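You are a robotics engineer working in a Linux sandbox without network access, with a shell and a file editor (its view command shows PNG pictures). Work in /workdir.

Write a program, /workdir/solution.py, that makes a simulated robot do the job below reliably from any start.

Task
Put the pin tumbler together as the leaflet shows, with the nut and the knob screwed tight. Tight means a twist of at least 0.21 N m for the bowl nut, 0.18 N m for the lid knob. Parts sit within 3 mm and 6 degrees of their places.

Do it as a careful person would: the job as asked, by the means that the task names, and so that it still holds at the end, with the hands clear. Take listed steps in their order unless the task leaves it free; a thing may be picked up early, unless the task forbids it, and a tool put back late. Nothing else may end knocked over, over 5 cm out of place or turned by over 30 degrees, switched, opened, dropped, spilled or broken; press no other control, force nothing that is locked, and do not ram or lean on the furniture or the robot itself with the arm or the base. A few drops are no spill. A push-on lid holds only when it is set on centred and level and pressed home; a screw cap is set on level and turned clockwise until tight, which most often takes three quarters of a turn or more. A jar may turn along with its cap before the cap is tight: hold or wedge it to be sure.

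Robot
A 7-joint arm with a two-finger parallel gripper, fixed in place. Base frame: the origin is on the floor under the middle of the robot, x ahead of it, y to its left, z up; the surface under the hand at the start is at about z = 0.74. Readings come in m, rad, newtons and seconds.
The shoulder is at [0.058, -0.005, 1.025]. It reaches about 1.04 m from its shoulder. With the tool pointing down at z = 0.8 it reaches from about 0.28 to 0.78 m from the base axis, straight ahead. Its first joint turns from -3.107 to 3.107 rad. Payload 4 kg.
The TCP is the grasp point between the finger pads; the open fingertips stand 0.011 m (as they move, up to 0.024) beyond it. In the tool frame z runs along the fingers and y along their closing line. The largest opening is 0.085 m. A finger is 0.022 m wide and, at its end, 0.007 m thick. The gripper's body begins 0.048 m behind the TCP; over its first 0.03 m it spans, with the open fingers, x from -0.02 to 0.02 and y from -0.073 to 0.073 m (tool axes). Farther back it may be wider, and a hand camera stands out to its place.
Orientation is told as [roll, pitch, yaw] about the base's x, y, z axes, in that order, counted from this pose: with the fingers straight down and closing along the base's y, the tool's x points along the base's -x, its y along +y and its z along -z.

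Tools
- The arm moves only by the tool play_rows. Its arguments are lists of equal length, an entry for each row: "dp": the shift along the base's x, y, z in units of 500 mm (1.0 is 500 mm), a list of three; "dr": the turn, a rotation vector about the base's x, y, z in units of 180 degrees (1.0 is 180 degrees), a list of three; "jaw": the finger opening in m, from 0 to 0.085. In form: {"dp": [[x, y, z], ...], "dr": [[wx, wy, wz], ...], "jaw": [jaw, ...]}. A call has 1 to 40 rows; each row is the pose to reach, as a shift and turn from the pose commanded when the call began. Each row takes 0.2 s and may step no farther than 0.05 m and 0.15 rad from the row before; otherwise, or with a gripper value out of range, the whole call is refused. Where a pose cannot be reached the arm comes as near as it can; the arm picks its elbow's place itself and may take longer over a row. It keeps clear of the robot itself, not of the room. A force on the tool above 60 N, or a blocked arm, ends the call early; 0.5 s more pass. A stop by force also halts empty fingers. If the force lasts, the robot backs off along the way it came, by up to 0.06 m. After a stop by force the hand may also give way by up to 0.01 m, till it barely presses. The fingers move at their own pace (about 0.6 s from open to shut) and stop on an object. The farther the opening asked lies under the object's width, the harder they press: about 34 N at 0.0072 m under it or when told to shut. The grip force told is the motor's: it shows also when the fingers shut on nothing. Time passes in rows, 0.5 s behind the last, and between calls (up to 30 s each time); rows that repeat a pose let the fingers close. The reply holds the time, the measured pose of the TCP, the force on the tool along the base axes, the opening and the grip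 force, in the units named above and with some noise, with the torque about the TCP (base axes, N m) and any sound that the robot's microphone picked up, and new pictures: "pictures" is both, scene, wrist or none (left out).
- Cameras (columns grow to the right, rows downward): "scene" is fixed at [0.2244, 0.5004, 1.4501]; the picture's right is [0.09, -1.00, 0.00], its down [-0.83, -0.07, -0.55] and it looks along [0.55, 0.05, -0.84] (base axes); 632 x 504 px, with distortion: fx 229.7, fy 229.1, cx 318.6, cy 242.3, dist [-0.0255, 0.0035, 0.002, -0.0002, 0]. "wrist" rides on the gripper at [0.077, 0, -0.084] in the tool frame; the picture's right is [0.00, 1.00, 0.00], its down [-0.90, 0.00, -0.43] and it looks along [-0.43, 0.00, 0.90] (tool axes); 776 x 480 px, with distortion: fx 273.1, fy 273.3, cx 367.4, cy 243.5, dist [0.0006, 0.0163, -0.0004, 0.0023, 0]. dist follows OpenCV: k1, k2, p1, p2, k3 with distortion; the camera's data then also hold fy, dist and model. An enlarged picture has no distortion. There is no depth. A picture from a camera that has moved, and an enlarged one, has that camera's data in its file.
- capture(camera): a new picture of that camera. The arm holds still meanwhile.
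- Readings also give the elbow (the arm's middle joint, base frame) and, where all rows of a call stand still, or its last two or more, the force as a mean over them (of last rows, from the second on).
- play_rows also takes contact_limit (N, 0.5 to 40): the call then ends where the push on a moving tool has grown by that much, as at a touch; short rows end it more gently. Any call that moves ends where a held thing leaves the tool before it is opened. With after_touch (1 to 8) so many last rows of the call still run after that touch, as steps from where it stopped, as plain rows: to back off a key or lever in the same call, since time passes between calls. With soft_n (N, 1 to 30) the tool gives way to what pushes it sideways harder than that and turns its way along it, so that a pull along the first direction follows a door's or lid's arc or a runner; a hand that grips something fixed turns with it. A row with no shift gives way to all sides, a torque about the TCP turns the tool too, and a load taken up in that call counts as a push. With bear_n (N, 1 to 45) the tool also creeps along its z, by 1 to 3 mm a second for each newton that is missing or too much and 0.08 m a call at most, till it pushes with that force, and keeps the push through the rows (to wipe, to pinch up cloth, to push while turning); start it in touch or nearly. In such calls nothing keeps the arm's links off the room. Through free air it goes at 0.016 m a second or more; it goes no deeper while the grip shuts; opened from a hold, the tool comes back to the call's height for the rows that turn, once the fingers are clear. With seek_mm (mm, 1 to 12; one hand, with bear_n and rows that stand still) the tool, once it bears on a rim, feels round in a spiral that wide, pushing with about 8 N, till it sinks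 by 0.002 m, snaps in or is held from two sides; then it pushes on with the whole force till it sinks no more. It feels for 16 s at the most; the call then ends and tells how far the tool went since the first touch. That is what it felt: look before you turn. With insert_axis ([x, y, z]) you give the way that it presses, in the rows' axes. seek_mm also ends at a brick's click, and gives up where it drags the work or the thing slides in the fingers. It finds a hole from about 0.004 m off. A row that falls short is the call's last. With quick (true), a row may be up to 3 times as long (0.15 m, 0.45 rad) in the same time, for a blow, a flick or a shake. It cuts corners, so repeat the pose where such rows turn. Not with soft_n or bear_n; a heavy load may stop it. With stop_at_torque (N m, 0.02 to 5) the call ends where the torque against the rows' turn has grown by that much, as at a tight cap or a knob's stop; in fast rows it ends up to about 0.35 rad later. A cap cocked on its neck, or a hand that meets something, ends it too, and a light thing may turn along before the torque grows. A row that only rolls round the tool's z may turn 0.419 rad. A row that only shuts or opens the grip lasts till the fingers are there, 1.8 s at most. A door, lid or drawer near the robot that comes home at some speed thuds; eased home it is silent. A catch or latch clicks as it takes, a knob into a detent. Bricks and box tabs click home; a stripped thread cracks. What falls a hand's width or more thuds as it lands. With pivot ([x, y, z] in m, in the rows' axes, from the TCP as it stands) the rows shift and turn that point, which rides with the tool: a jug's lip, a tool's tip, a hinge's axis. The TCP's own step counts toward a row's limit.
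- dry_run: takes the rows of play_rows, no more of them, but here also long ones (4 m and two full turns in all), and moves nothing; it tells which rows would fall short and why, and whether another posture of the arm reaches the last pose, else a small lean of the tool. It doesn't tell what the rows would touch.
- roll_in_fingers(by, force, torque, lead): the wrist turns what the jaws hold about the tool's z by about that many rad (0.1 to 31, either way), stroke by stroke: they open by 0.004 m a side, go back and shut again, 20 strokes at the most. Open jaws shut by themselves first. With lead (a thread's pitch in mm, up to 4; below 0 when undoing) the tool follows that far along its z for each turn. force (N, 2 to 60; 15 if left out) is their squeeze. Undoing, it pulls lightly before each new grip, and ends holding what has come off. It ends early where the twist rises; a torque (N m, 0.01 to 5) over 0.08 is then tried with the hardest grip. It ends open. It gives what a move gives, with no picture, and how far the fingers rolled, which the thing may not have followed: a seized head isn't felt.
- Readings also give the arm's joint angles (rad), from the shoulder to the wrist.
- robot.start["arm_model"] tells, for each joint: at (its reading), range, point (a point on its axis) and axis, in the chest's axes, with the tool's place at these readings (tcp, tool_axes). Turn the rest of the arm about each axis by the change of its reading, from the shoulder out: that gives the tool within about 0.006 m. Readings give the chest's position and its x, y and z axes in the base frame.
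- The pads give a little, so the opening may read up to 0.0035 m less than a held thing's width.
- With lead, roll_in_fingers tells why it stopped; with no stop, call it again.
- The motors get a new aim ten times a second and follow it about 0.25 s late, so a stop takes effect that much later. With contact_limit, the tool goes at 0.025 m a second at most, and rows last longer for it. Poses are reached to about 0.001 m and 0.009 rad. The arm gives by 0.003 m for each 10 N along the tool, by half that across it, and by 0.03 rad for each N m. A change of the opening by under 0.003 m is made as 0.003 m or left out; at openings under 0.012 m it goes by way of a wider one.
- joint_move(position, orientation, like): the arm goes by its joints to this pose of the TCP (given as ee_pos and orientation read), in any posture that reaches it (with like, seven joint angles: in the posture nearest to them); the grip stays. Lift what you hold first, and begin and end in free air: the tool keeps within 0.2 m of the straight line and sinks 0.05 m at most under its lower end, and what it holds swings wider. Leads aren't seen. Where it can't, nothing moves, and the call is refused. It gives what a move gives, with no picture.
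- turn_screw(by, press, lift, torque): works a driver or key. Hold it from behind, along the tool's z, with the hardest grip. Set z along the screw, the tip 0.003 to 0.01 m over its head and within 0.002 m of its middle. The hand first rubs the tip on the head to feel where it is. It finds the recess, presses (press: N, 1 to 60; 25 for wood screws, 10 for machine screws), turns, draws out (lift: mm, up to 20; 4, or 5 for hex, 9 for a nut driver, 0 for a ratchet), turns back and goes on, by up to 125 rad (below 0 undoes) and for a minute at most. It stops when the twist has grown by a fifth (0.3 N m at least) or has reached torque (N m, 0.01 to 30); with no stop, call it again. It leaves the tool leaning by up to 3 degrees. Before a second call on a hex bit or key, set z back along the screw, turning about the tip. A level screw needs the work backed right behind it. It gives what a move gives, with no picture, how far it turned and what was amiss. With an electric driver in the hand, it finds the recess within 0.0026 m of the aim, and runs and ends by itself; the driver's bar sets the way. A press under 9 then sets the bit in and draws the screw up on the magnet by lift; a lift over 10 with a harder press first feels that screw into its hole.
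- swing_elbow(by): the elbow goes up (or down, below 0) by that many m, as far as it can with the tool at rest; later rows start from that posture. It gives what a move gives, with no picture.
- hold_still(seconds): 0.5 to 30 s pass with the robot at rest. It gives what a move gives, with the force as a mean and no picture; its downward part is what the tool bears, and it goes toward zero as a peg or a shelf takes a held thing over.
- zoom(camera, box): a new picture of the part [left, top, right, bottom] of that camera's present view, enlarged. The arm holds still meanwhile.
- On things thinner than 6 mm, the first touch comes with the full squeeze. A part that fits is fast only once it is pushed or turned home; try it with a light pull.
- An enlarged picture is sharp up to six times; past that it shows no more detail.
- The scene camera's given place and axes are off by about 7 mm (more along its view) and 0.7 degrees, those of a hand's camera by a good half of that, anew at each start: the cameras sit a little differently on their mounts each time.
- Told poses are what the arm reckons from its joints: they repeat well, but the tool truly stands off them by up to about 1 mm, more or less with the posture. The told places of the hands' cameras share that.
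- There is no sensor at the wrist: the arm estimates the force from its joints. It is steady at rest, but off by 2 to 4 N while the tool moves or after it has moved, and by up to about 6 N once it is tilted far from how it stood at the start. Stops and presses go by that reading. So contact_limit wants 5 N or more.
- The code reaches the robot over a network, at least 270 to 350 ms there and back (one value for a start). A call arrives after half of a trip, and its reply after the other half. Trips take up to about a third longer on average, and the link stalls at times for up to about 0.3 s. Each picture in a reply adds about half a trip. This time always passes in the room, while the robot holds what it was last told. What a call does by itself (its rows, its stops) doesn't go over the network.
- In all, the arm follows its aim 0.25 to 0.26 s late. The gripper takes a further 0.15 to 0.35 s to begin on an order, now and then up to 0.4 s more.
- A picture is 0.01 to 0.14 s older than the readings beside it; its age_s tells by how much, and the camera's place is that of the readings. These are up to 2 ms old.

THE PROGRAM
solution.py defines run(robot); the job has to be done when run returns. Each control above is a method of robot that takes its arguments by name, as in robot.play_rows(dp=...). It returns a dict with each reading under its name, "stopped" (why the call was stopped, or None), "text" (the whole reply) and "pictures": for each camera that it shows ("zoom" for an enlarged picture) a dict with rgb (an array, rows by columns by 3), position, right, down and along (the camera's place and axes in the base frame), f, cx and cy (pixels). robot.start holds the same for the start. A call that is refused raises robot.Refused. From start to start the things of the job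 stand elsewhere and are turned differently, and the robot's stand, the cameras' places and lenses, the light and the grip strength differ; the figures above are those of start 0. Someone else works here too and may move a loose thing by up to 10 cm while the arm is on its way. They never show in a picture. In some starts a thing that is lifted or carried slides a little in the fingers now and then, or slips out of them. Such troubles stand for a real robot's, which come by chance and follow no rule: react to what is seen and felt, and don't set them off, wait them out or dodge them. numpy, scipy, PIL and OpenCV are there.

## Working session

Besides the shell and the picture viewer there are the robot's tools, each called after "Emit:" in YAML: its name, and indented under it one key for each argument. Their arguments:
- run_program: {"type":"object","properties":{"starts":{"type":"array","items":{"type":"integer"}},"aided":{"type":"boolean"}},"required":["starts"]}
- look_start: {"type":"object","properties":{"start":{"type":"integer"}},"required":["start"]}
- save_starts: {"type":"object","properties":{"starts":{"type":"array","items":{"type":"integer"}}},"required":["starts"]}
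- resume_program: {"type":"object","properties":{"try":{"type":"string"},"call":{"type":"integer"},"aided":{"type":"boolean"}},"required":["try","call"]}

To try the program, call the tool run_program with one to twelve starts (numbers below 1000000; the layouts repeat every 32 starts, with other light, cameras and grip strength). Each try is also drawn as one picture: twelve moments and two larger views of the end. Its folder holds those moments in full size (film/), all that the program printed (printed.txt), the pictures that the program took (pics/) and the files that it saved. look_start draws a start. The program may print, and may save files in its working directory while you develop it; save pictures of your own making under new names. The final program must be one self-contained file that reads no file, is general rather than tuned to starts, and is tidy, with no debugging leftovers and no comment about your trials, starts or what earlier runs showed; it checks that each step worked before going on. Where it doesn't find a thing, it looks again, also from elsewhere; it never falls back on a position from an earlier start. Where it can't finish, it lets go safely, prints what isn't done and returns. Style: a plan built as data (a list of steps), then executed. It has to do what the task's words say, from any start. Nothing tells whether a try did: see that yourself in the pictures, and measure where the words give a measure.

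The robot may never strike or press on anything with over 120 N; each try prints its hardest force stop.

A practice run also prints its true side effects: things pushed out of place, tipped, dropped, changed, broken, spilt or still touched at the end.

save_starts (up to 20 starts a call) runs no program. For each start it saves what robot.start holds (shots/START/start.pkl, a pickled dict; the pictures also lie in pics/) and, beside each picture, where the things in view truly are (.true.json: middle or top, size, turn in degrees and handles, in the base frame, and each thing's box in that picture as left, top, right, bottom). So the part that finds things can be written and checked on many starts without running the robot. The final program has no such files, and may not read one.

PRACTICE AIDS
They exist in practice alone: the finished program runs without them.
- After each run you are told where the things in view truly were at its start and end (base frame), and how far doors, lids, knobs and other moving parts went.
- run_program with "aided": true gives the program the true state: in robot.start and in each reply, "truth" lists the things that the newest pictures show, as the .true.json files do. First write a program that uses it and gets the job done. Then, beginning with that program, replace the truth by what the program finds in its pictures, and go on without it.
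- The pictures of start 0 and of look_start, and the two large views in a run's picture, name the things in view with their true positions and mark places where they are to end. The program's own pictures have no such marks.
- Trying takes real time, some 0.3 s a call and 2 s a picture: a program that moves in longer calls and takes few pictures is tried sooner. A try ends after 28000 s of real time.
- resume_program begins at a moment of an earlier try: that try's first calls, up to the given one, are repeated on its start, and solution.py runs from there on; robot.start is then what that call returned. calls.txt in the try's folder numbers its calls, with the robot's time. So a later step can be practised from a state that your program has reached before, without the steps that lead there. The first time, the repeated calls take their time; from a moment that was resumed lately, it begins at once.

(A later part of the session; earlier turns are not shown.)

```bash
cd /workdir; for s in 1 3; do echo ==== $s; grep -v '   arm' runs/018_start$s/log.txt | grep -v CORR | awk '/STEP put motor/{f=1} f' | cut -c1-210; done
```

```text
==== 1
 182.2 STEP put motor deck
 188.4  measure #42 motor deck q 1.00 [238.8 516.8 740. ] yaw 22 tilt 0.0 off [ 0. -0.  0.] TRUE [238 517] foot 740 yaw -24 tilt 0
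 195.2  measure #43 motor deck q 0.99 [238.3 516.8 740. ] yaw 22 tilt 0.0 off [-0.4 -0.1  0. ] TRUE [238 517] foot 740 yaw -24 tilt 0
 201.4  held #44 motor deck q 0.98 [476.  445.1 848.1] yaw -2 tilt 0.9 change(tool) [ 1.5  1.  -0.2] [-0.4  0.5  2.2] TRUE [475 445] foot 847 yaw -47 tilt 1
 201.4 DROP at row 0 of 4
 204.2 TROUBLE the motor deck has slipped out of the fingers
 204.2  measure #45 motor deck q 0.99 [474.3 445.3 800. ] yaw 0 tilt 0.0 off [ 0.5 -0.1 -0. ] TRUE [474 446] foot 800 yaw -45 tilt 0
 204.2 STEP put bowl
 212.9  measure #46 bowl q 0.99 [315.9 743.1 740. ] yaw 0 tilt 0.0 off [-0.1 -0.1  0. ] TRUE [316 743] foot 740 yaw -131 tilt 0
 218.1  measure #47 bowl q 0.97 [313.6 744.8 740. ] yaw 0 tilt 0.0 off [-2.3  1.7  0. ] TRUE [313 745] foot 740 yaw -129 tilt 0
 218.1 DROP at row 6 of 9
 221.4 TROUBLE the bowl has slipped out of the fingers
 225.8 MOVED tumbler bowl [0.313, 0.745, 0.782] -129.0 -> [0.309, 0.76, 0.782] -129.0 tilt 0
 225.8  measure #48 motor deck q 1.00 [474.2 445.5 800. ] yaw 0 tilt 0.0 off [-0.2  0.2  0. ] TRUE [474 446] foot 800 yaw -45 tilt 0
 225.8  SEARCH #50 bowl at [313.6 744.8 740. ]
 232.6  SIGHT bowl q 0.98 [309.2 759.7 740. ] yaw 0 tilt 0.0 mid [309.2 759.7 782. ] TRUE [309 760] foot 740 yaw -129 tilt 0
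 261.9  measure #51 bowl q 0.98 [309.  759.5 740. ] yaw 0 tilt 0.0 off [-0.2 -0.2  0. ] TRUE [309 760] foot 740 yaw -129 tilt 0
 267.2 MOVED tumbler bowl [0.309, 0.76, 0.782] -129.0 -> [0.313, 0.759, 0.782] -132.0 tilt 0
 267.2  measure #52 bowl q 0.95 [312.9 759.4 740. ] yaw 0 tilt 0.0 off [ 3.9 -0.1  0. ] TRUE [313 759] foot 740 yaw -132 tilt 0
 274.9  held #53 bowl q 0.97 [473.9 446.2 971.3] yaw 23 tilt 0.3 change(tool) [-1.2 -0.7 -0.1] [-0.1 -0.1 -0. ] TRUE [474 446] foot 971 yaw -108 tilt 0
 277.9  held #54 bowl q 0.97 [475.2 444.9 955.8] yaw 23 tilt 0.3 change(tool) [-0.  0.  0.] [-0. -0. -0.] TRUE [475 445] foot 955 yaw -108 tilt 0
 287.6  held #55 bowl q 0.92 [474.5 445.1 831.9] yaw 23 tilt 0.1 change(tool) [-0.1 -0.1 -0.2] [ 0.2 -0.1  0. ] TRUE [474 445] foot 832 yaw -108 tilt 0
 292.0  measure #56 bowl q 0.96 [474.  445.5 832. ] yaw 23 tilt 0.0 off [-0.3  0.2  0. ] TRUE [474 446] foot 832 yaw -108 tilt 0
 292.0 STEP put washer
 302.1  measure #57 washer q 0.90 [566.   93.5 754. ] yaw -49 tilt 0.0 off [-0.7  0.2  0. ] TRUE [566  94] foot 754 yaw -49 tilt 0
 306.6  measure #58 washer q 0.94 [566.2  93.6 754. ] yaw -49 tilt 0.0 off [0.2 0.1 0. ] TRUE [566  94] foot 754 yaw -49 tilt 0
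 310.0 DROP at row 4 of 16
 312.4 TROUBLE the washer has slipped out of the fingers
 315.6 MOVED thick washer [0.566, 0.094, 0.756] -49.0 -> [0.531, 0.225, 0.742] -32.0 tilt 0
 315.6  measure #59 bowl q 1.00 [474.3 445.7 832. ] yaw 23 tilt 0.0 off [0.3 0.2 0. ] TRUE [474 446] foot 832 yaw -108 tilt 0
 315.6  SEARCH #61 washer at [534.9 212.1 740. ]
 322.1  SIGHT washer q 0.98 [531.8 224.4 740. ] yaw 0 tilt 0.0 mid [531.8 224.4 742.5] TRUE [531 225] foot 740 yaw -32 tilt 0
 331.9  measure #62 washer q 0.93 [530.9 224.4 740. ] yaw 0 tilt 0.0 off [-0.8 -0.   0. ] TRUE [531 225] foot 740 yaw -32 tilt 0
 336.0  measure #63 washer q 0.72 [531.  223.4 740. ] yaw 0 tilt 0.0 off [ 0. -1.  0.] TRUE [531 225] foot 740 yaw -31 tilt 2
 342.0  measure #64 bowl q 1.00 [474.6 445.2 832. ] yaw 23 tilt 0.0 off [ 0.6 -0.3  0. ] TRUE [474 446] foot 832 yaw -108 tilt 0
 342.0  held #65 washer q 0.70 [473.6 446.1 972.8] yaw 0 tilt 0.2 change(tool) [ 0.1 -0.1 -0.2] [0. 0. 0.] TRUE [474 447] foot 973 yaw -31 tilt 2
 344.7  held #66 washer q 0.74 [474.7 444.8 955.3] yaw 0 tilt 0.1 change(tool) [ 0.1 -0.  -0.2] [-0.  0.  0.] TRUE [475 446] foot 956 yaw -31 tilt 2
 353.0  held #67 washer q 0.61 [474.  445.2 897.5] yaw 0 tilt 0.1 change(tool) [ 0.  -0.  -4.4] [-0. -0. -0.] TRUE [474 446] foot 894 yaw -30 tilt 2
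 355.0  held #68 washer q 0.57 None TRUE [474 446] foot 894 yaw -29 tilt 0
 359.0  held #69 washer q 0.66 [473.7 445.5 952.2] yaw 0 tilt 0.0 change(tool) [ 0.2 -0.1  3.5] [0. 0. 0.] TRUE [474 446] foot 952 yaw -29 tilt 0
 360.7  held #70 washer q 0.69 [475.2 446.3 954.6] yaw 0 tilt 0.0 change(tool) [ 0.2 -0.  -0.2] [-0.  0. -0.] TRUE [475 447] foot 955 yaw -29 tilt 0
 364.9  held #71 washer q 0.74 [475.3 446.9 908. ] yaw 0 tilt 0.1 change(tool) [-0.  -0.   1.7] [0. 0. 0.] TRUE [475 448] foot 909 yaw -28 tilt 6
 367.0  held #72 washer q 0.71 [475.1 446.6 907.1] yaw 0 tilt 0.1 change(tool) [-0.   0.1  0.3] [ 0.  0. -0.] TRUE [475 448] foot 907 yaw -28 tilt 12
 369.4  held #73 washer q 0.57 None TRUE [476 447] foot 955 yaw -28 tilt 11
 372.3  held #74 washer q 0.62 [473.8 444.3 955.4] yaw 0 tilt 0.1 change(tool) [ 0.  -0.  -0.5] [0. 0. 0.] TRUE [474 445] foot 954 yaw -28 tilt 11
 377.4  held #75 washer q 0.52 None TRUE [474 445] foot 896 yaw -27 tilt 2
 382.4  measure #76 washer q 0.82 [474.  444.9 894. ] yaw 0 tilt 0.0 off [-0.4 -0.4  0. ] TRUE [474 445] foot 894 yaw -27 tilt 0
 382.4 STEP put nut
 390.8  measure #77 bowl nut q 0.77 [608.9  44.1 748. ] yaw -49 tilt 0.0 off [-0.4 -0.1  0. ] TRUE [609  45] foot 748 yaw -49 tilt 0
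 395.0  measure #78 bowl nut q 0.80 [608.9  44.  748. ] yaw -49 tilt 0.0 off [-0.  -0.1  0. ] TRUE [609  44] foot 748 yaw -49 tilt 0
 398.4 DROP at row 1 of 15
 400.2 TROUBLE the bowl nut has slipped out of the fingers
 403.7 MOVED bowl nut [0.609, 0.044, 0.753] -49.0 -> [0.591, 0.096, 0.753] -14.0 tilt 0
 403.7  measure #79 bowl q 1.00 [474.5 445.7 832. ] yaw 23 tilt 0.0 off [0.5 0.2 0. ] TRUE [474 446] foot 832 yaw -108 tilt 0
 403.7  SEARCH #81 bowl nut at [586.5 110.7 740. ]
 410.9  SIGHT bowl nut q 0.90 [591.8  95.4 748. ] yaw 0 tilt 0.0 mid [591.8  95.4 753.5] TRUE [591  96] foot 748 yaw -14 tilt 0
 419.7  measure #82 bowl nut q 0.65 [591.   95.6 748. ] yaw 0 tilt 0.0 off [-0.7  0.2  0. ] TRUE [591  96] foot 748 yaw -14 tilt 0
 424.4  measure #83 bowl nut q 0.69 [591.4  95.4 748. ] yaw 0 tilt 0.0 off [ 0.3 -0.2  0. ] TRUE [591  96] foot 748 yaw -14 tilt 0
 431.3  measure #84 bowl q 1.00 [474.5 445.3 832. ] yaw 23 tilt 0.0 off [ 0.5 -0.2  0. ] TRUE [474 446] foot 832 yaw -108 tilt 0
 431.3  held #85 bowl nut q 0.70 [474.4 446.2 971.2] yaw 6 tilt 0.1 change(tool) [-0.1 -0.1 -0.1] [0. 0. 0.] TRUE [474 446] foot 971 yaw -8 tilt 0
 433.9  held #86 bowl nut q 0.66 [475.  445.  954.7] yaw 6 tilt 0.2 change(tool) [-0.1 -0.   0.1] [0. 0. 0.] TRUE [475 445] foot 954 yaw -8 tilt 0
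 439.3  held #87 bowl nut q 0.64 [473.8 445.  907.8] yaw 6 tilt 0.2 change(tool) [-0.2 -0.   0.2] [-0.  0. -0.] TRUE [474 445] foot 908 yaw -8 tilt 0
 443.2  measure #88 bowl nut q 0.66 [473.9 444.6 907.5] yaw 6 tilt 0.0 off [-0.4 -0.7  0. ] TRUE [474 445] foot 908 yaw -8 tilt 0
 443.2 STEP tighten nut
 520.2  measure #89 bowl nut q 0.76 [474.6 444.9 904.6] yaw 6 tilt 0.0 off [ 0.7  0.2 -1. ] TRUE [474 445] foot 904 yaw -177 tilt 0
 592.6  measure #90 bowl nut q 0.78 [474.9 444.9 901.5] yaw 6 tilt 0.0 off [1.  0.3 0.3] TRUE [474 445] foot 901 yaw 12 tilt 0
 680.1  measure #91 bowl nut q 0.81 [473.8 445.4 898.9] yaw 6 tilt 0.0 off [-0.1  0.8 -1.5] TRUE [474 446] foot 899 yaw -17 tilt 0
 697.7  measure #92 bowl nut q 0.80 [473.7 445.5 899.4] yaw 6 tilt 0.0 off [-0.2  0.8  0.7] TRUE [474 446] foot 899 yaw -18 tilt 0
 715.2  measure #93 bowl nut q 0.81 [473.7 445.7 898.9] yaw 6 tilt 0.0 off [-0.3  1.1 -0.4] TRUE [474 446] foot 899 yaw -19 tilt 0
 749.8  measure #94 bowl nut q 0.81 [473.9 445.6 899.1] yaw 6 tilt 0.0 off [-0.1  1.   0.3] TRUE [474 446] foot 899 yaw -20 tilt 0
 749.8 STEP put lid
 757.3  measure #95 lid q 0.86 [689.6 358.5 740. ] yaw 0 tilt 0.0 off [-0.7  0.3  0. ] TRUE [689 359] foot 740 yaw -62 tilt 0
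 761.9  measure #96 lid q 0.89 [689.6 358.4 740. ] yaw 0 tilt 0.0 off [-0.  -0.1  0. ] TRUE [689 359] foot 740 yaw -62 tilt 0
 765.3 DROP at row 3 of 11
 767.6 TROUBLE the lid has slipped out of the fingers
 769.8 MOVED tumbler lid [0.689, 0.359, 0.751] -62.0 -> [0.592, 0.333, 0.77] -57.0 tilt 15
 769.8  measure #97 bowl q 1.00 [474.1 445.8 832. ] yaw 23 tilt 0.0 off [0.1 0.2 0. ] TRUE [474 446] foot 832 yaw -110 tilt 0
 769.8  SEARCH #99 lid at [602.  376.9 740. ]
 776.0  SIGHT lid q 0.87 [590.8 334.7 759.8] yaw 0 tilt 14.7 mid [592.8 332.7 770.5] TRUE [592 333] foot 734 yaw -57 tilt 15
 813.4  measure #100 lid q 0.97 [590.2 334.4 759.8] yaw 0 tilt 14.7 off [-0.6 -0.3 -0.1] TRUE [592 333] foot 734 yaw -57 tilt 15
 817.6  measure #101 lid q 0.97 [590.1 334.  759.9] yaw 0 tilt 14.7 off [-0.1 -0.4  0.1] TRUE [592 332] foot 734 yaw -57 tilt 15
 825.7  held #102 lid q 0.68 [479.9 450.8 970. ] yaw 92 tilt 29.6 change(tool) [ 7.8 -0.1  0.5] [-0.  29.6  0. ] TRUE [476 447] foot 915 yaw 31 tilt 31
 828.9  held #103 lid q 0.96 [482.2 454.  953.2] yaw 92 tilt 21.2 change(tool) [-0.   0.   0.5] [ 0.1  1.7 -0. ] TRUE [480 451] foot 915 yaw 32 tilt 21
 830.7  held #104 lid q 0.95 [483.6 454.7 952.8] yaw 92 tilt 20.7 change(tool) [-0. -0.  0.] [ 0. -0. -0.] TRUE [481 452] foot 916 yaw 32 tilt 21
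 832.6  held #105 lid q 0.94 [483.6 454.5 952.9] yaw 92 tilt 20.7 change(tool) [-0.  0. -0.] [-0. -0.  0.] TRUE [481 452] foot 916 yaw 32 tilt 21
 834.6 TROUBLE the lid does not keep its place in the fingers
 857.1 MOVED tumbler lid [0.481, 0.452, 0.963] 32.0 -> [0.697, 0.364, 0.751] -57.0 tilt 0
 857.1  measure #106 bowl q 1.00 [474.1 445.9 832. ] yaw 23 tilt 0.0 off [0.1 0.4 0. ] TRUE [474 446] foot 832 yaw -110 tilt 0
 857.1  SEARCH #108 lid at [697.9 362.8 753. ]
 863.5  SIGHT lid q 0.93 [697.5 363.8 740. ] yaw 0 tilt 0.0 mid [697.5 363.8 751. ] TRUE [697 364] foot 740 yaw -57 tilt 0
 886.3 MOVED tumbler lid [0.697, 0.364, 0.751] -57.0 -> [0.709, 0.315, 0.751] -57.0 tilt 0
 886.3  measure #109 lid q 0.10 None off None TRUE [709 315] foot 740 yaw -57 tilt 0
 886.3  SEARCH #111 lid at [752.3 267.2 753. ]
 895.4  SIGHT lid q 0.92 [709.2 314.3 740. ] yaw 0 tilt 0.0 mid [709.2 314.3 751. ] TRUE [709 315] foot 740 yaw -57 tilt 0
 916.9  measure #112 lid q 0.87 [709.  314.2 740. ] yaw 0 tilt 0.0 off [-0.2 -0.1  0. ] TRUE [709 315] foot 740 yaw -57 tilt 0
 921.1  measure #113 lid q 0.90 [708.8 314.1 740. ] yaw 0 tilt 0.0 off [-0.3 -0.1  0. ] TRUE [709 315] foot 740 yaw -57 tilt 0
 927.7  held #114 lid q 0.94 [474.4 445.6 971.3] yaw 23 tilt 0.4 change(tool) [ 0.4  0.2 -0.1] [-0.   0.2  0. ] TRUE [474 446] foot 971 yaw -34 tilt 0
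 929.9  held #115 lid q 0.91 [474.4 445.8 954.9] yaw 23 tilt 0.3 change(tool) [-0.  0. -0.] [ 0. -0.  0.] TRUE [474 446] foot 955 yaw -34 tilt 0
 936.6  held #116 lid q 0.87 [474.8 445.7 909.9] yaw 23 tilt 0.1 change(tool) [-0.1  0.  -0. ] [ 0.1 -0.1  0. ] TRUE [474 446] foot 910 yaw -34 tilt 0
 940.7  measure #117 lid q 0.91 [474.8 446.  909.8] yaw 23 tilt 0.0 off [ 0.5  0.7 -0.2] TRUE [474 446] foot 910 yaw -34 tilt 0
 940.7 STEP put lid knob
 947.8  measure #118 lid knob q 0.96 [593.  182.3 740. ] yaw 5 tilt 0.0 off [-0.6  0.2  0. ] TRUE [593 183] foot 740 yaw -115 tilt 0
 952.9  measure #119 lid knob q 0.85 [592.6 182.  740. ] yaw 4 tilt 0.0 off [-0.4 -0.3  0. ] TRUE [593 182] foot 739 yaw -115 tilt 2
 956.6 DROP at row 7 of 11
 959.7 TROUBLE the lid knob has slipped out of the fingers
 961.7  measure #120 lid q 0.95 [474.3 446.3 910. ] yaw 23 tilt 0.0 off [-0.5  0.3  0. ] TRUE [474 446] foot 910 yaw -34 tilt 0
 961.7  SEARCH #122 lid knob at [498.6 391.  740. ]
 967.4  SIGHT lid knob q 0.78 [508.4 386.4 919.9] yaw -21 tilt 0.0 mid [508.4 386.4 929.9] TRUE [508 387] foot 919 yaw -81 tilt 0
 999.2  measure #123 lid knob q 0.72 [508.9 386.8 919.9] yaw -21 tilt 0.0 off [0.5 0.4 0. ] TRUE [508 387] foot 919 yaw -81 tilt 0
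1004.3  measure #124 lid knob q 0.65 [509.1 386.4 919.9] yaw -22 tilt 0.0 off [ 0.2 -0.4  0. ] TRUE [509 387] foot 919 yaw -81 tilt 0
1008.8  measure #125 lid q 0.97 [474.6 445.7 910. ] yaw 23 tilt 0.0 off [-0.2 -0.3  0. ] TRUE [474 446] foot 910 yaw -34 tilt 0
1008.8  held #126 lid knob q 0.95 [473.9 444.4 970. ] yaw -16 tilt 0.1 change(tool) [-0.9 -0.2  1. ] [-0.  0. -0.] TRUE [474 445] foot 970 yaw -76 tilt 1
1011.7  held #127 lid knob q 0.97 [474.3 445.5 954.9] yaw -16 tilt 0.1 change(tool) [-0.2  0.   0.3] [-0. -0. -0.] TRUE [474 446] foot 955 yaw -76 tilt 1
1015.1  held #128 lid knob q 0.93 [473.5 445.2 935.3] yaw -16 tilt 0.1 change(tool) [-0.1  0.   0.1] [-0.   0.  -0.2] TRUE [474 446] foot 936 yaw -76 tilt 0
1019.4  measure #129 lid knob q 0.83 [473.8 445.5 936. ] yaw -16 tilt 0.0 off [-0.5  0.2  0. ] TRUE [474 446] foot 936 yaw -76 tilt 0
1019.4 STEP tighten lid knob
1095.0  measure #130 lid knob q 0.87 [473.7 445.1 932.8] yaw -5 tilt 0.0 off [-0.1 -0.4 -1.1] TRUE [474 446] foot 933 yaw 114 tilt 0
1140.5  measure #131 lid knob q 0.90 [473.4 445.3 931.6] yaw 6 tilt 0.0 off [-0.4 -0.2  0.2] TRUE [474 446] foot 932 yaw -54 tilt 0
1161.7  measure #132 lid knob q 0.86 [473.5 444.9 932. ] yaw 6 tilt 0.0 off [-0.3 -0.6 -0.2] TRUE [474 446] foot 932 yaw -113 tilt 0
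1179.3  measure #133 lid knob q 0.93 [473.  445.2 931.6] yaw 6 tilt 0.0 off [-0.8 -0.3 -0.6] TRUE [473 446] foot 932 yaw -114 tilt 0
1179.3 STEP stand clear
1185.2 END
==== 3
 178.8 STEP put motor deck
 185.3  measure #42 motor deck q 0.96 [155.3 520.1 740. ] yaw -9 tilt 0.0 off [ 0.9 -0.1  0. ] TRUE [155 520] foot 740 yaw 36 tilt 0
 191.0  measure #43 motor deck q 0.96 [155.3 520.  740. ] yaw -9 tilt 0.0 off [-0.1 -0.1  0. ] TRUE [155 520] foot 740 yaw 36 tilt 0
 191.0 DROP at row 5 of 6
 194.4 TROUBLE the motor deck has slipped out of the fingers
 197.3  measure #44 base q 0.94 [437.7 411.1 740. ] yaw -0 tilt 0.0 off [-0.4  0.6  0. ] TRUE [438 410] foot 740 yaw -45 tilt 0
 197.3  SEARCH #46 motor deck at [155.3 520.  740. ]
 203.9  SIGHT motor deck q 1.00 [154.8 521.  740. ] yaw -10 tilt 0.0 mid [154.8 521.  815.5] TRUE [156 521] foot 740 yaw 35 tilt 0
 222.4  measure #47 motor deck q 0.96 [155.8 520.6 740. ] yaw -10 tilt 0.0 off [ 1.  -0.3  0. ] TRUE [156 521] foot 740 yaw 35 tilt 0
 228.2  measure #48 motor deck q 0.97 [155.6 520.7 740. ] yaw -10 tilt 0.0 off [-0.2  0.   0. ] TRUE [156 521] foot 740 yaw 35 tilt 0
 234.3  held #49 motor deck q 0.97 [438.7 411.8 847. ] yaw -1 tilt 0.5 change(tool) [0.6 0.4 0.2] [-0.1  0.3  0.2] TRUE [439 411] foot 847 yaw 45 tilt 1
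 237.2  held #50 motor deck q 0.99 [436.9 411.4 824.9] yaw -0 tilt 0.4 change(tool) [ 0.  0. -0.] [-0.  0.  0.] TRUE [438 411] foot 825 yaw 45 tilt 0
 242.4  held #51 motor deck q 0.97 [438.4 410.6 799.9] yaw -0 tilt 0.1 change(tool) [-1. -0.  0.] [-0.  -0.5  0. ] TRUE [439 410] foot 800 yaw 45 tilt 0
 247.3  measure #52 motor deck q 0.97 [438.6 410.1 800. ] yaw -0 tilt 0.0 off [ 0.5 -0.4  0. ] TRUE [439 410] foot 800 yaw 45 tilt 0
 247.3 STEP put bowl
 256.0  measure #53 bowl q 0.99 [346.5 784.5 740. ] yaw 0 tilt 0.0 off [0.6 0.3 0. ] TRUE [347 784] foot 740 yaw -40 tilt 0
 261.9  measure #54 bowl q 0.84 [346.  784.3 740. ] yaw 0 tilt 0.0 off [-0.4 -0.2  0. ] TRUE [346 783] foot 740 yaw -40 tilt 0
 265.3 DROP at row 4 of 16
 267.7 TROUBLE the bowl has slipped out of the fingers
 269.8 MOVED tumbler bowl [0.346, 0.783, 0.782] -40.0 -> [0.294, 0.655, 0.782] -40.0 tilt 0
 269.8  measure #55 motor deck q 1.00 [438.3 411.2 800. ] yaw -0 tilt 0.0 off [-0.3  1.1  0. ] TRUE [439 410] foot 800 yaw 45 tilt 0
 269.8  SEARCH #57 bowl at [324.3 651.1 740. ]
 275.5  SIGHT bowl q 0.99 [293.3 655.3 740. ] yaw 0 tilt 0.0 mid [293.3 655.3 782. ] TRUE [294 655] foot 740 yaw -40 tilt 0
 303.0  measure #58 bowl q 1.00 [293.7 655.5 740. ] yaw 0 tilt 0.0 off [0.5 0.1 0. ] TRUE [294 655] foot 740 yaw -40 tilt 0
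 308.3  measure #59 bowl q 0.98 [294.2 654.8 740. ] yaw 0 tilt 0.0 off [ 0.4 -0.7  0. ] TRUE [294 655] foot 740 yaw -39 tilt 0
 314.9  held #60 bowl q 0.97 [438.4 409.  971. ] yaw -33 tilt 0.6 change(tool) [-0.3  0.1  0.4] [-0.4 -0.   0. ] TRUE [439 410] foot 970 yaw -73 tilt 1
 317.3  held #61 bowl q 0.98 [439.1 410.2 954.6] yaw -34 tilt 0.2 change(tool) [-0.  -0.1 -0. ] [ 0. -0.  0.] TRUE [439 410] foot 954 yaw -73 tilt 0
 327.9  held #62 bowl q 0.93 [438.2 410.2 832.2] yaw -33 tilt 0.1 change(tool) [ 0.2 -0.2 -0.1] [ 0.1 -0.   0. ] TRUE [438 410] foot 832 yaw -73 tilt 0
 332.4  measure #63 bowl q 0.96 [438.7 410.  832.2] yaw -33 tilt 0.0 off [ 0.1 -0.1  0.2] TRUE [438 409] foot 832 yaw -73 tilt 0
 332.4 STEP put washer
 340.7  measure #64 washer q 0.90 [520.1 114.7 754. ] yaw -44 tilt 0.0 off [ 0.8 -0.6  0. ] TRUE [520 114] foot 754 yaw -44 tilt 0
 345.4  measure #65 washer q 0.82 [519.4 115.2 754. ] yaw -44 tilt 0.0 off [-0.6  0.5  0. ] TRUE [520 115] foot 754 yaw -44 tilt 2
 348.8 DROP at row 1 of 14
 351.5 TROUBLE the washer has slipped out of the fingers
 354.7 MOVED thick washer [0.52, 0.115, 0.757] -44.0 -> [0.488, 0.123, 0.75] -53.0 tilt 0
 354.7  measure #66 bowl q 1.00 [437.8 410.2 832. ] yaw -33 tilt 0.0 off [-0.9  0.2  0. ] TRUE [438 409] foot 832 yaw -73 tilt 0
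 354.7  SEARCH #68 washer at [508.4 155.6 740. ]
 362.2  SIGHT washer q 0.64 [488.2 124.4 748. ] yaw 0 tilt 0.0 mid [488.2 124.4 750.5] TRUE [488 123] foot 748 yaw -53 tilt 0
 373.7  measure #69 washer q 0.89 [488.2 123.6 748. ] yaw 0 tilt 0.0 off [ 0.1 -0.8  0. ] TRUE [488 123] foot 748 yaw -53 tilt 0
 378.0  measure #70 washer q 0.81 [488.2 124.2 748. ] yaw 0 tilt 0.0 off [-0.   0.7  0. ] TRUE [489 124] foot 748 yaw -53 tilt 2
 385.7  measure #71 bowl q 1.00 [438.2 409.8 832. ] yaw -33 tilt 0.0 off [-0.4 -0.2  0. ] TRUE [438 409] foot 832 yaw -73 tilt 0
 385.7  held #72 washer q 0.79 [438.5 410.5 971.9] yaw 92 tilt 0.2 change(tool) [ 0.2 -0.1 -0.4] [-0.  0. -0.] TRUE [439 411] foot 973 yaw 38 tilt 2
 388.4  held #73 washer q 0.85 [438.5 410.1 954.5] yaw 92 tilt 0.2 change(tool) [ 0.1  0.  -0.2] [-0. -0. -0.] TRUE [439 410] foot 955 yaw 38 tilt 2
 393.6  held #74 washer q 0.78 [438.7 410.2 894. ] yaw 92 tilt 0.2 change(tool) [ 0.1  0.1 -0.1] [ 0. -0. -0.] TRUE [439 411] foot 894 yaw 38 tilt 2
 397.3  measure #75 washer q 0.89 [438.5 410.8 894. ] yaw 92 tilt 0.0 off [-0.1  0.7  0. ] TRUE [439 411] foot 894 yaw 38 tilt 0
 397.3 STEP put nut
 405.6  measure #76 bowl nut q 0.83 [566.8  69.5 748. ] yaw -44 tilt 0.0 off [ 1.1 -0.3  0. ] TRUE [567  69] foot 748 yaw -44 tilt 0
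 410.4  measure #77 bowl nut q 0.89 [566.6  69.8 748. ] yaw -44 tilt 0.0 off [-0.2  0.3  0. ] TRUE [567  69] foot 748 yaw -44 tilt 0
 414.4 DROP at row 7 of 14
 417.4 TROUBLE the bowl nut has slipped out of the fingers
 419.7 MOVED bowl nut [0.567, 0.069, 0.754] -44.0 -> [0.49, 0.279, 0.745] 18.0 tilt 0
 419.7  measure #78 bowl q 1.00 [437.9 410.4 832. ] yaw -33 tilt 0.0 off [-0.8  0.3  0. ] TRUE [438 410] foot 832 yaw -73 tilt 0
 419.7  SEARCH #80 bowl nut at [481.  297.2 740. ]
 425.6  SIGHT bowl nut q 0.64 [488.9 280.  740. ] yaw 0 tilt 0.0 mid [488.9 280.  745.5] TRUE [490 279] foot 740 yaw 18 tilt 0
 458.3  measure #81 bowl nut q 0.89 [489.7 279.4 740. ] yaw 0 tilt 0.0 off [ 0.8 -0.6  0. ] TRUE [490 279] foot 740 yaw 18 tilt 0
 462.6  measure #82 bowl nut q 0.85 [489.8 279.7 740. ] yaw 0 tilt 0.0 off [0.1 0.4 0. ] TRUE [490 279] foot 740 yaw 18 tilt 0
 471.2  measure #83 bowl q 1.00 [438.4 409.6 832. ] yaw -33 tilt 0.0 off [-0.2 -0.5  0. ] TRUE [438 410] foot 832 yaw -73 tilt 0
 471.2  held #84 bowl nut q 0.86 [438.2 410.9 970.3] yaw 120 tilt 0.2 change(tool) [ 0.1 -0.1  0.8] [-0.  0. -0.] TRUE [439 411] foot 971 yaw 132 tilt 0
 473.9  held #85 bowl nut q 0.86 [439.1 409.9 955.2] yaw 120 tilt 0.1 change(tool) [ 0.1 -0.  -0.1] [-0. -0. -0.] TRUE [439 410] foot 955 yaw 133 tilt 0
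 479.2  held #86 bowl nut q 0.82 [438.6 410.  907.7] yaw 120 tilt 0.1 change(tool) [ 0.1  0.  -0.1] [-0. -0. -0.] TRUE [439 410] foot 908 yaw 133 tilt 0
 483.0  measure #87 bowl nut q 0.79 [438.6 410.2 907.5] yaw 120 tilt 0.0 off [0.  0.1 0. ] TRUE [439 410] foot 908 yaw 133 tilt 0
 483.0 STEP tighten nut
 561.0  measure #88 bowl nut q 0.82 [438.2 410.9 904.4] yaw 120 tilt 0.0 off [-0.4  0.6 -0.2] TRUE [438 410] foot 904 yaw -58 tilt 0
 634.2  measure #89 bowl nut q 0.86 [439.  410.3 900.7] yaw 120 tilt 0.0 off [ 0.4  0.1 -0.1] TRUE [439 410] foot 900 yaw 112 tilt 0
 674.1  measure #90 bowl nut q 0.86 [438.9 411.5 899.9] yaw 120 tilt 0.0 off [ 0.3  1.2 -0. ] TRUE [438 410] foot 899 yaw 124 tilt 0
 692.0  measure #91 bowl nut q 0.84 [438.5 411.4 899.8] yaw 120 tilt 0.0 off [-0.1  1.2 -0.2] TRUE [438 410] foot 899 yaw 124 tilt 0
 692.0 STEP put lid
 699.4  measure #92 lid q 0.89 [641.9 248.6 740. ] yaw 0 tilt 0.0 off [ 0.2 -0.8  0. ] TRUE [642 248] foot 740 yaw 16 tilt 0
 704.0  measure #93 lid q 0.89 [642.3 248.8 740. ] yaw 0 tilt 0.0 off [0.4 0.1 0. ] TRUE [642 248] foot 740 yaw 16 tilt 0
 704.0 DROP at row 4 of 9
 707.8 TROUBLE the lid has slipped out of the fingers
 710.4  measure #94 bowl q 1.00 [437.4 410.8 832. ] yaw -33 tilt 0.0 off [-1.3  0.8  0. ] TRUE [438 410] foot 832 yaw -72 tilt 0
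 710.4  SEARCH #96 lid at [642.3 248.8 740. ]
 716.9  SIGHT lid q 0.94 [642.6 249.1 740. ] yaw 0 tilt 0.0 mid [642.6 249.1 751. ] TRUE [643 248] foot 740 yaw 15 tilt 0
 738.3  measure #97 lid q 0.88 [642.9 247.6 740. ] yaw 0 tilt 0.0 off [ 0.3 -1.5  0. ] TRUE [643 248] foot 740 yaw 15 tilt 0
 742.8  measure #98 lid q 0.91 [642.9 248.  740. ] yaw 0 tilt 0.0 off [0.  0.3 0. ] TRUE [643 248] foot 740 yaw 15 tilt 0
 748.9  held #99 lid q 0.93 [439.  409.9 971.2] yaw 23 tilt 0.2 change(tool) [0.  0.1 0.2] [0.  0.1 0. ] TRUE [439 410] foot 971 yaw 38 tilt 0
 751.3  held #100 lid q 0.88 [438.6 410.4 954.9] yaw 23 tilt 0.2 change(tool) [-0.  0. -0.] [-0.  -0.1 -0. ] TRUE [439 410] foot 955 yaw 38 tilt 0
 756.0  held #101 lid q 0.92 [439.3 410.8 910.1] yaw 23 tilt 0.1 change(tool) [0. 0. 0.] [-0.1  0.1  0. ] TRUE [439 411] foot 910 yaw 38 tilt 0
 759.9  measure #102 lid q 0.91 [439.1 410.7 909.7] yaw 23 tilt 0.0 off [ 0.5  0.5 -0.3] TRUE [439 410] foot 910 yaw 38 tilt 0
 759.9 STEP put lid knob
 768.3  measure #103 lid knob q 0.96 [768.5  94.  740. ] yaw -25 tilt 0.0 off [ 0.6 -0.9  0. ] TRUE [769  94] foot 740 yaw -85 tilt 0
 773.7  measure #104 lid knob q 0.86 [768.5  93.8 740. ] yaw -25 tilt 0.0 off [-0.  -0.2  0. ] TRUE [769  94] foot 740 yaw -85 tilt 0
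 773.7 DROP at row 8 of 9
 777.8 TROUBLE the lid knob has slipped out of the fingers
 781.5 MOVED lid knob [0.769, 0.094, 0.75] -85.0 -> [0.826, 0.11, 0.75] -59.0 tilt 180
 781.5  measure #105 lid q 1.00 [438.6 411.3 910. ] yaw 23 tilt 0.0 off [-0.5  0.6  0. ] TRUE [439 410] foot 910 yaw 38 tilt 0
 781.5  SEARCH #107 lid knob at [768.5  93.8 740. ]
 788.8  SIGHT lid knob q 0.61 [831.7 102.6 745.9] yaw -2 tilt 44.7 mid [826.7 107.6 753. ] TRUE [826 110] foot 740 yaw -59 tilt 180
 799.6  measure #108 lid knob q 0.42 None off None TRUE [826 110] foot 740 yaw -59 tilt 180
 799.6  SEARCH #110 lid knob at [783.  -15.3 740. ]
 810.7  SEARCH #112 lid knob at [754.1 202.8 740. ]
 819.8  SEARCH #114 lid knob at [659.5  79.4 740. ]
 830.6  SEARCH #116 lid knob at [877.6 108.2 740. ]
 852.0  SEARCH #119 lid knob at [824.8 111.8 740. ]
 873.7  SEARCH #123 lid knob at [826.  113.1 740. ]
 880.8  SIGHT lid knob q 0.60 [831.1 103.3 745.2] yaw -1 tilt 39.4 mid [827.2 108.4 753. ] TRUE [826 110] foot 740 yaw -59 tilt 180
 891.1  measure #124 lid knob q 0.42 None off None TRUE [826 110] foot 740 yaw -59 tilt 180
 898.2  SEARCH #127 lid knob at [822.8 104.2 740. ]
 922.0  SEARCH #131 lid knob at [820.  110.8 740. ]
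 929.0  SIGHT lid knob q 0.64 [926.5  23.  752.4] yaw -7 tilt 49.4 mid [927.5  30.5 758.9] TRUE [826 110] foot 740 yaw -59 tilt 180
 929.0 TROUBLE the lid knob is out of reach
 936.3  measure #132 lid q 1.00 [438.6 411.4 910. ] yaw 23 tilt 0.0 off [-0.5  0.7  0. ] TRUE [439 410] foot 910 yaw 38 tilt 0
 936.3  SEARCH #134 lid knob at [926.5  23.  752.4]
 945.2  SEARCH #136 lid knob at [929.5 -86.9 752.4]
 957.4  SEARCH #138 lid knob at [923.6 133.  752.4]
 967.5  SEARCH #140 lid knob at [816.6  20.1 752.4]
 979.4  SEARCH #142 lid knob at [1036.5   25.9  752.4]
 998.9  SEARCH #145 lid knob at [828.3 109.  740. ]
1020.8  SEARCH #149 lid knob at [826.1 114.3 740. ]
1027.5  SIGHT lid knob q 0.63 [825.2 119.5 746.9] yaw 0 tilt 34.1 mid [825.4 113.9 755.2] TRUE [826 110] foot 740 yaw -59 tilt 180
1027.5 TROUBLE the lid knob is out of reach
1034.5  measure #150 lid q 1.00 [438.6 411.5 910. ] yaw 23 tilt 0.0 off [-0.4  0.9  0. ] TRUE [439 410] foot 910 yaw 38 tilt 0
1034.5  SEARCH #152 lid knob at [825.2 119.5 746.9]
1042.3  SIGHT lid knob q 0.69 [824.1 115.  737.3] yaw 1 tilt 14.7 mid [825.  112.6 747. ] TRUE [826 110] foot 740 yaw -59 tilt 180
1042.3 TROUBLE the lid knob is out of reach
1049.8  measure #153 lid q 1.00 [438.4 411.3 910. ] yaw 23 tilt 0.0 off [-0.6  0.6  0. ] TRUE [439 410] foot 910 yaw 38 tilt 0
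1049.8  SEARCH #155 lid knob at [824.1 115.  737.3]
1058.3  SIGHT lid knob q 0.65 [830.7 103.1 744.5] yaw -0 tilt 39.2 mid [827.1 108.2 752.2] TRUE [826 110] foot 740 yaw -59 tilt 180
1068.0  measure #156 lid knob q 0.42 None off None TRUE [826 110] foot 740 yaw -59 tilt 180
1068.0  SEARCH #158 lid knob at [840.4   6.3 737.3]
1078.8  SEARCH #160 lid knob at [807.7 223.8 737.3]
1087.5  SEARCH #162 lid knob at [715.3  98.6 737.3]
1097.4  SEARCH #164 lid knob at [932.8 131.4 737.3]
1116.1  SEARCH #167 lid knob at [826.3 112.2 740. ]
1122.4  SIGHT lid knob q 0.61 [831.1 103.5 744.8] yaw -0 tilt 39.0 mid [827.3 108.5 752.6] TRUE [826 110] foot 740 yaw -59 tilt 180
1132.3  measure #168 lid knob q 0.42 None off None TRUE [826 110] foot 740 yaw -59 tilt 180
1149.7  SEARCH #172 lid knob at [827.  113.7 740. ]
1165.1  SEARCH #175 lid knob at [823.6 104.3 740. ]
1187.5  SEARCH #179 lid knob at [820.1 109.6 740. ]
1201.5  SEARCH #182 lid knob at [814.9 115.9 740. ]
1218.5 TROUBLE the lid knob is nowhere to be seen
1222.1  measure #184 lid q 1.00 [439.  411.4 910. ] yaw 23 tilt 0.0 off [-0.1  0.7  0. ] TRUE [439 410] foot 910 yaw 38 tilt 0
1222.1  SEARCH #186 lid knob at [831.1 103.5 744.8]
1229.8  SEARCH #188 lid knob at [845.8  -5.5 744.8]
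1240.9  SIGHT lid knob q 0.79 [827.8 108.2 737.4] yaw -2 tilt 10.9 mid [826.6 109.7 747.2] TRUE [826 110] foot 740 yaw -59 tilt 180
1251.2  measure #189 lid knob q 0.65 [828.7 107.1 737.4] yaw -1 tilt 10.9 off [ 0.8 -1.1  0. ] TRUE [826 110] foot 740 yaw -59 tilt 180
1256.4  measure #190 lid knob q 0.70 [829.2 107.9 737.7] yaw 3 tilt 10.9 off [0.6 0.8 0.2] TRUE [826 110] foot 740 yaw -59 tilt 180
1266.1  measure #191 lid q 1.00 [438.9 410.8 910. ] yaw 23 tilt 0.0 off [-0.2  0.1  0. ] TRUE [439 410] foot 910 yaw 38 tilt 0
1266.1  held #192 lid knob q 0.59 None TRUE [439 409] foot 970 yaw 35 tilt 169
1270.2  held #193 lid knob q 0.59 None TRUE [438 409] foot 954 yaw 35 tilt 169
1274.0  held #194 lid knob q 0.61 [439.2 410.4 948. ] yaw 98 tilt 0.2 change(tool) [-0.4  0.4  0.8] [ 0.  -0.  -0.3] TRUE [439 409] foot 948 yaw 35 tilt 169
1277.1  held #195 lid knob q 0.60 [438.7 411.3 934.5] yaw 97 tilt 0.7 change(tool) [-0.2  0.   0.3] [-0.1  0.   0.6] TRUE [439 410] foot 936 yaw 35 tilt 172
1281.5  measure #196 lid knob q 0.35 None off None TRUE [438 410] foot 932 yaw 33 tilt 180
1287.7  measure #197 lid knob q 0.31 None off None TRUE [438 410] foot 932 yaw 33 tilt 180
1294.5  measure #198 lid knob q 0.30 None off None TRUE [438 410] foot 932 yaw 33 tilt 180
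1303.2  measure #199 lid knob q 0.30 None off None TRUE [438 410] foot 932 yaw 33 tilt 180
1303.2 TROUBLE the lid knob does not show where it should be
1309.5  measure #200 lid q 1.00 [438.6 410.7 910. ] yaw 23 tilt 0.0 off [-0.4  0.1  0. ] TRUE [439 410] foot 910 yaw 37 tilt 0
1309.5  SEARCH #202 lid knob at [438.7 411.3 934.5]
1315.0  SEARCH #204 lid knob at [519.7 336.8 934.5]
1351.2  SEARCH #206 lid knob at [357.8 485.8 934.5]
1385.9  SEARCH #208 lid knob at [364.2 330.4 934.5]
1421.5  SEARCH #210 lid knob at [513.3 492.2 934.5]
1524.7 TROUBLE the lid knob is nowhere to be seen
1524.7 STEP stand clear
1530.0 END
```

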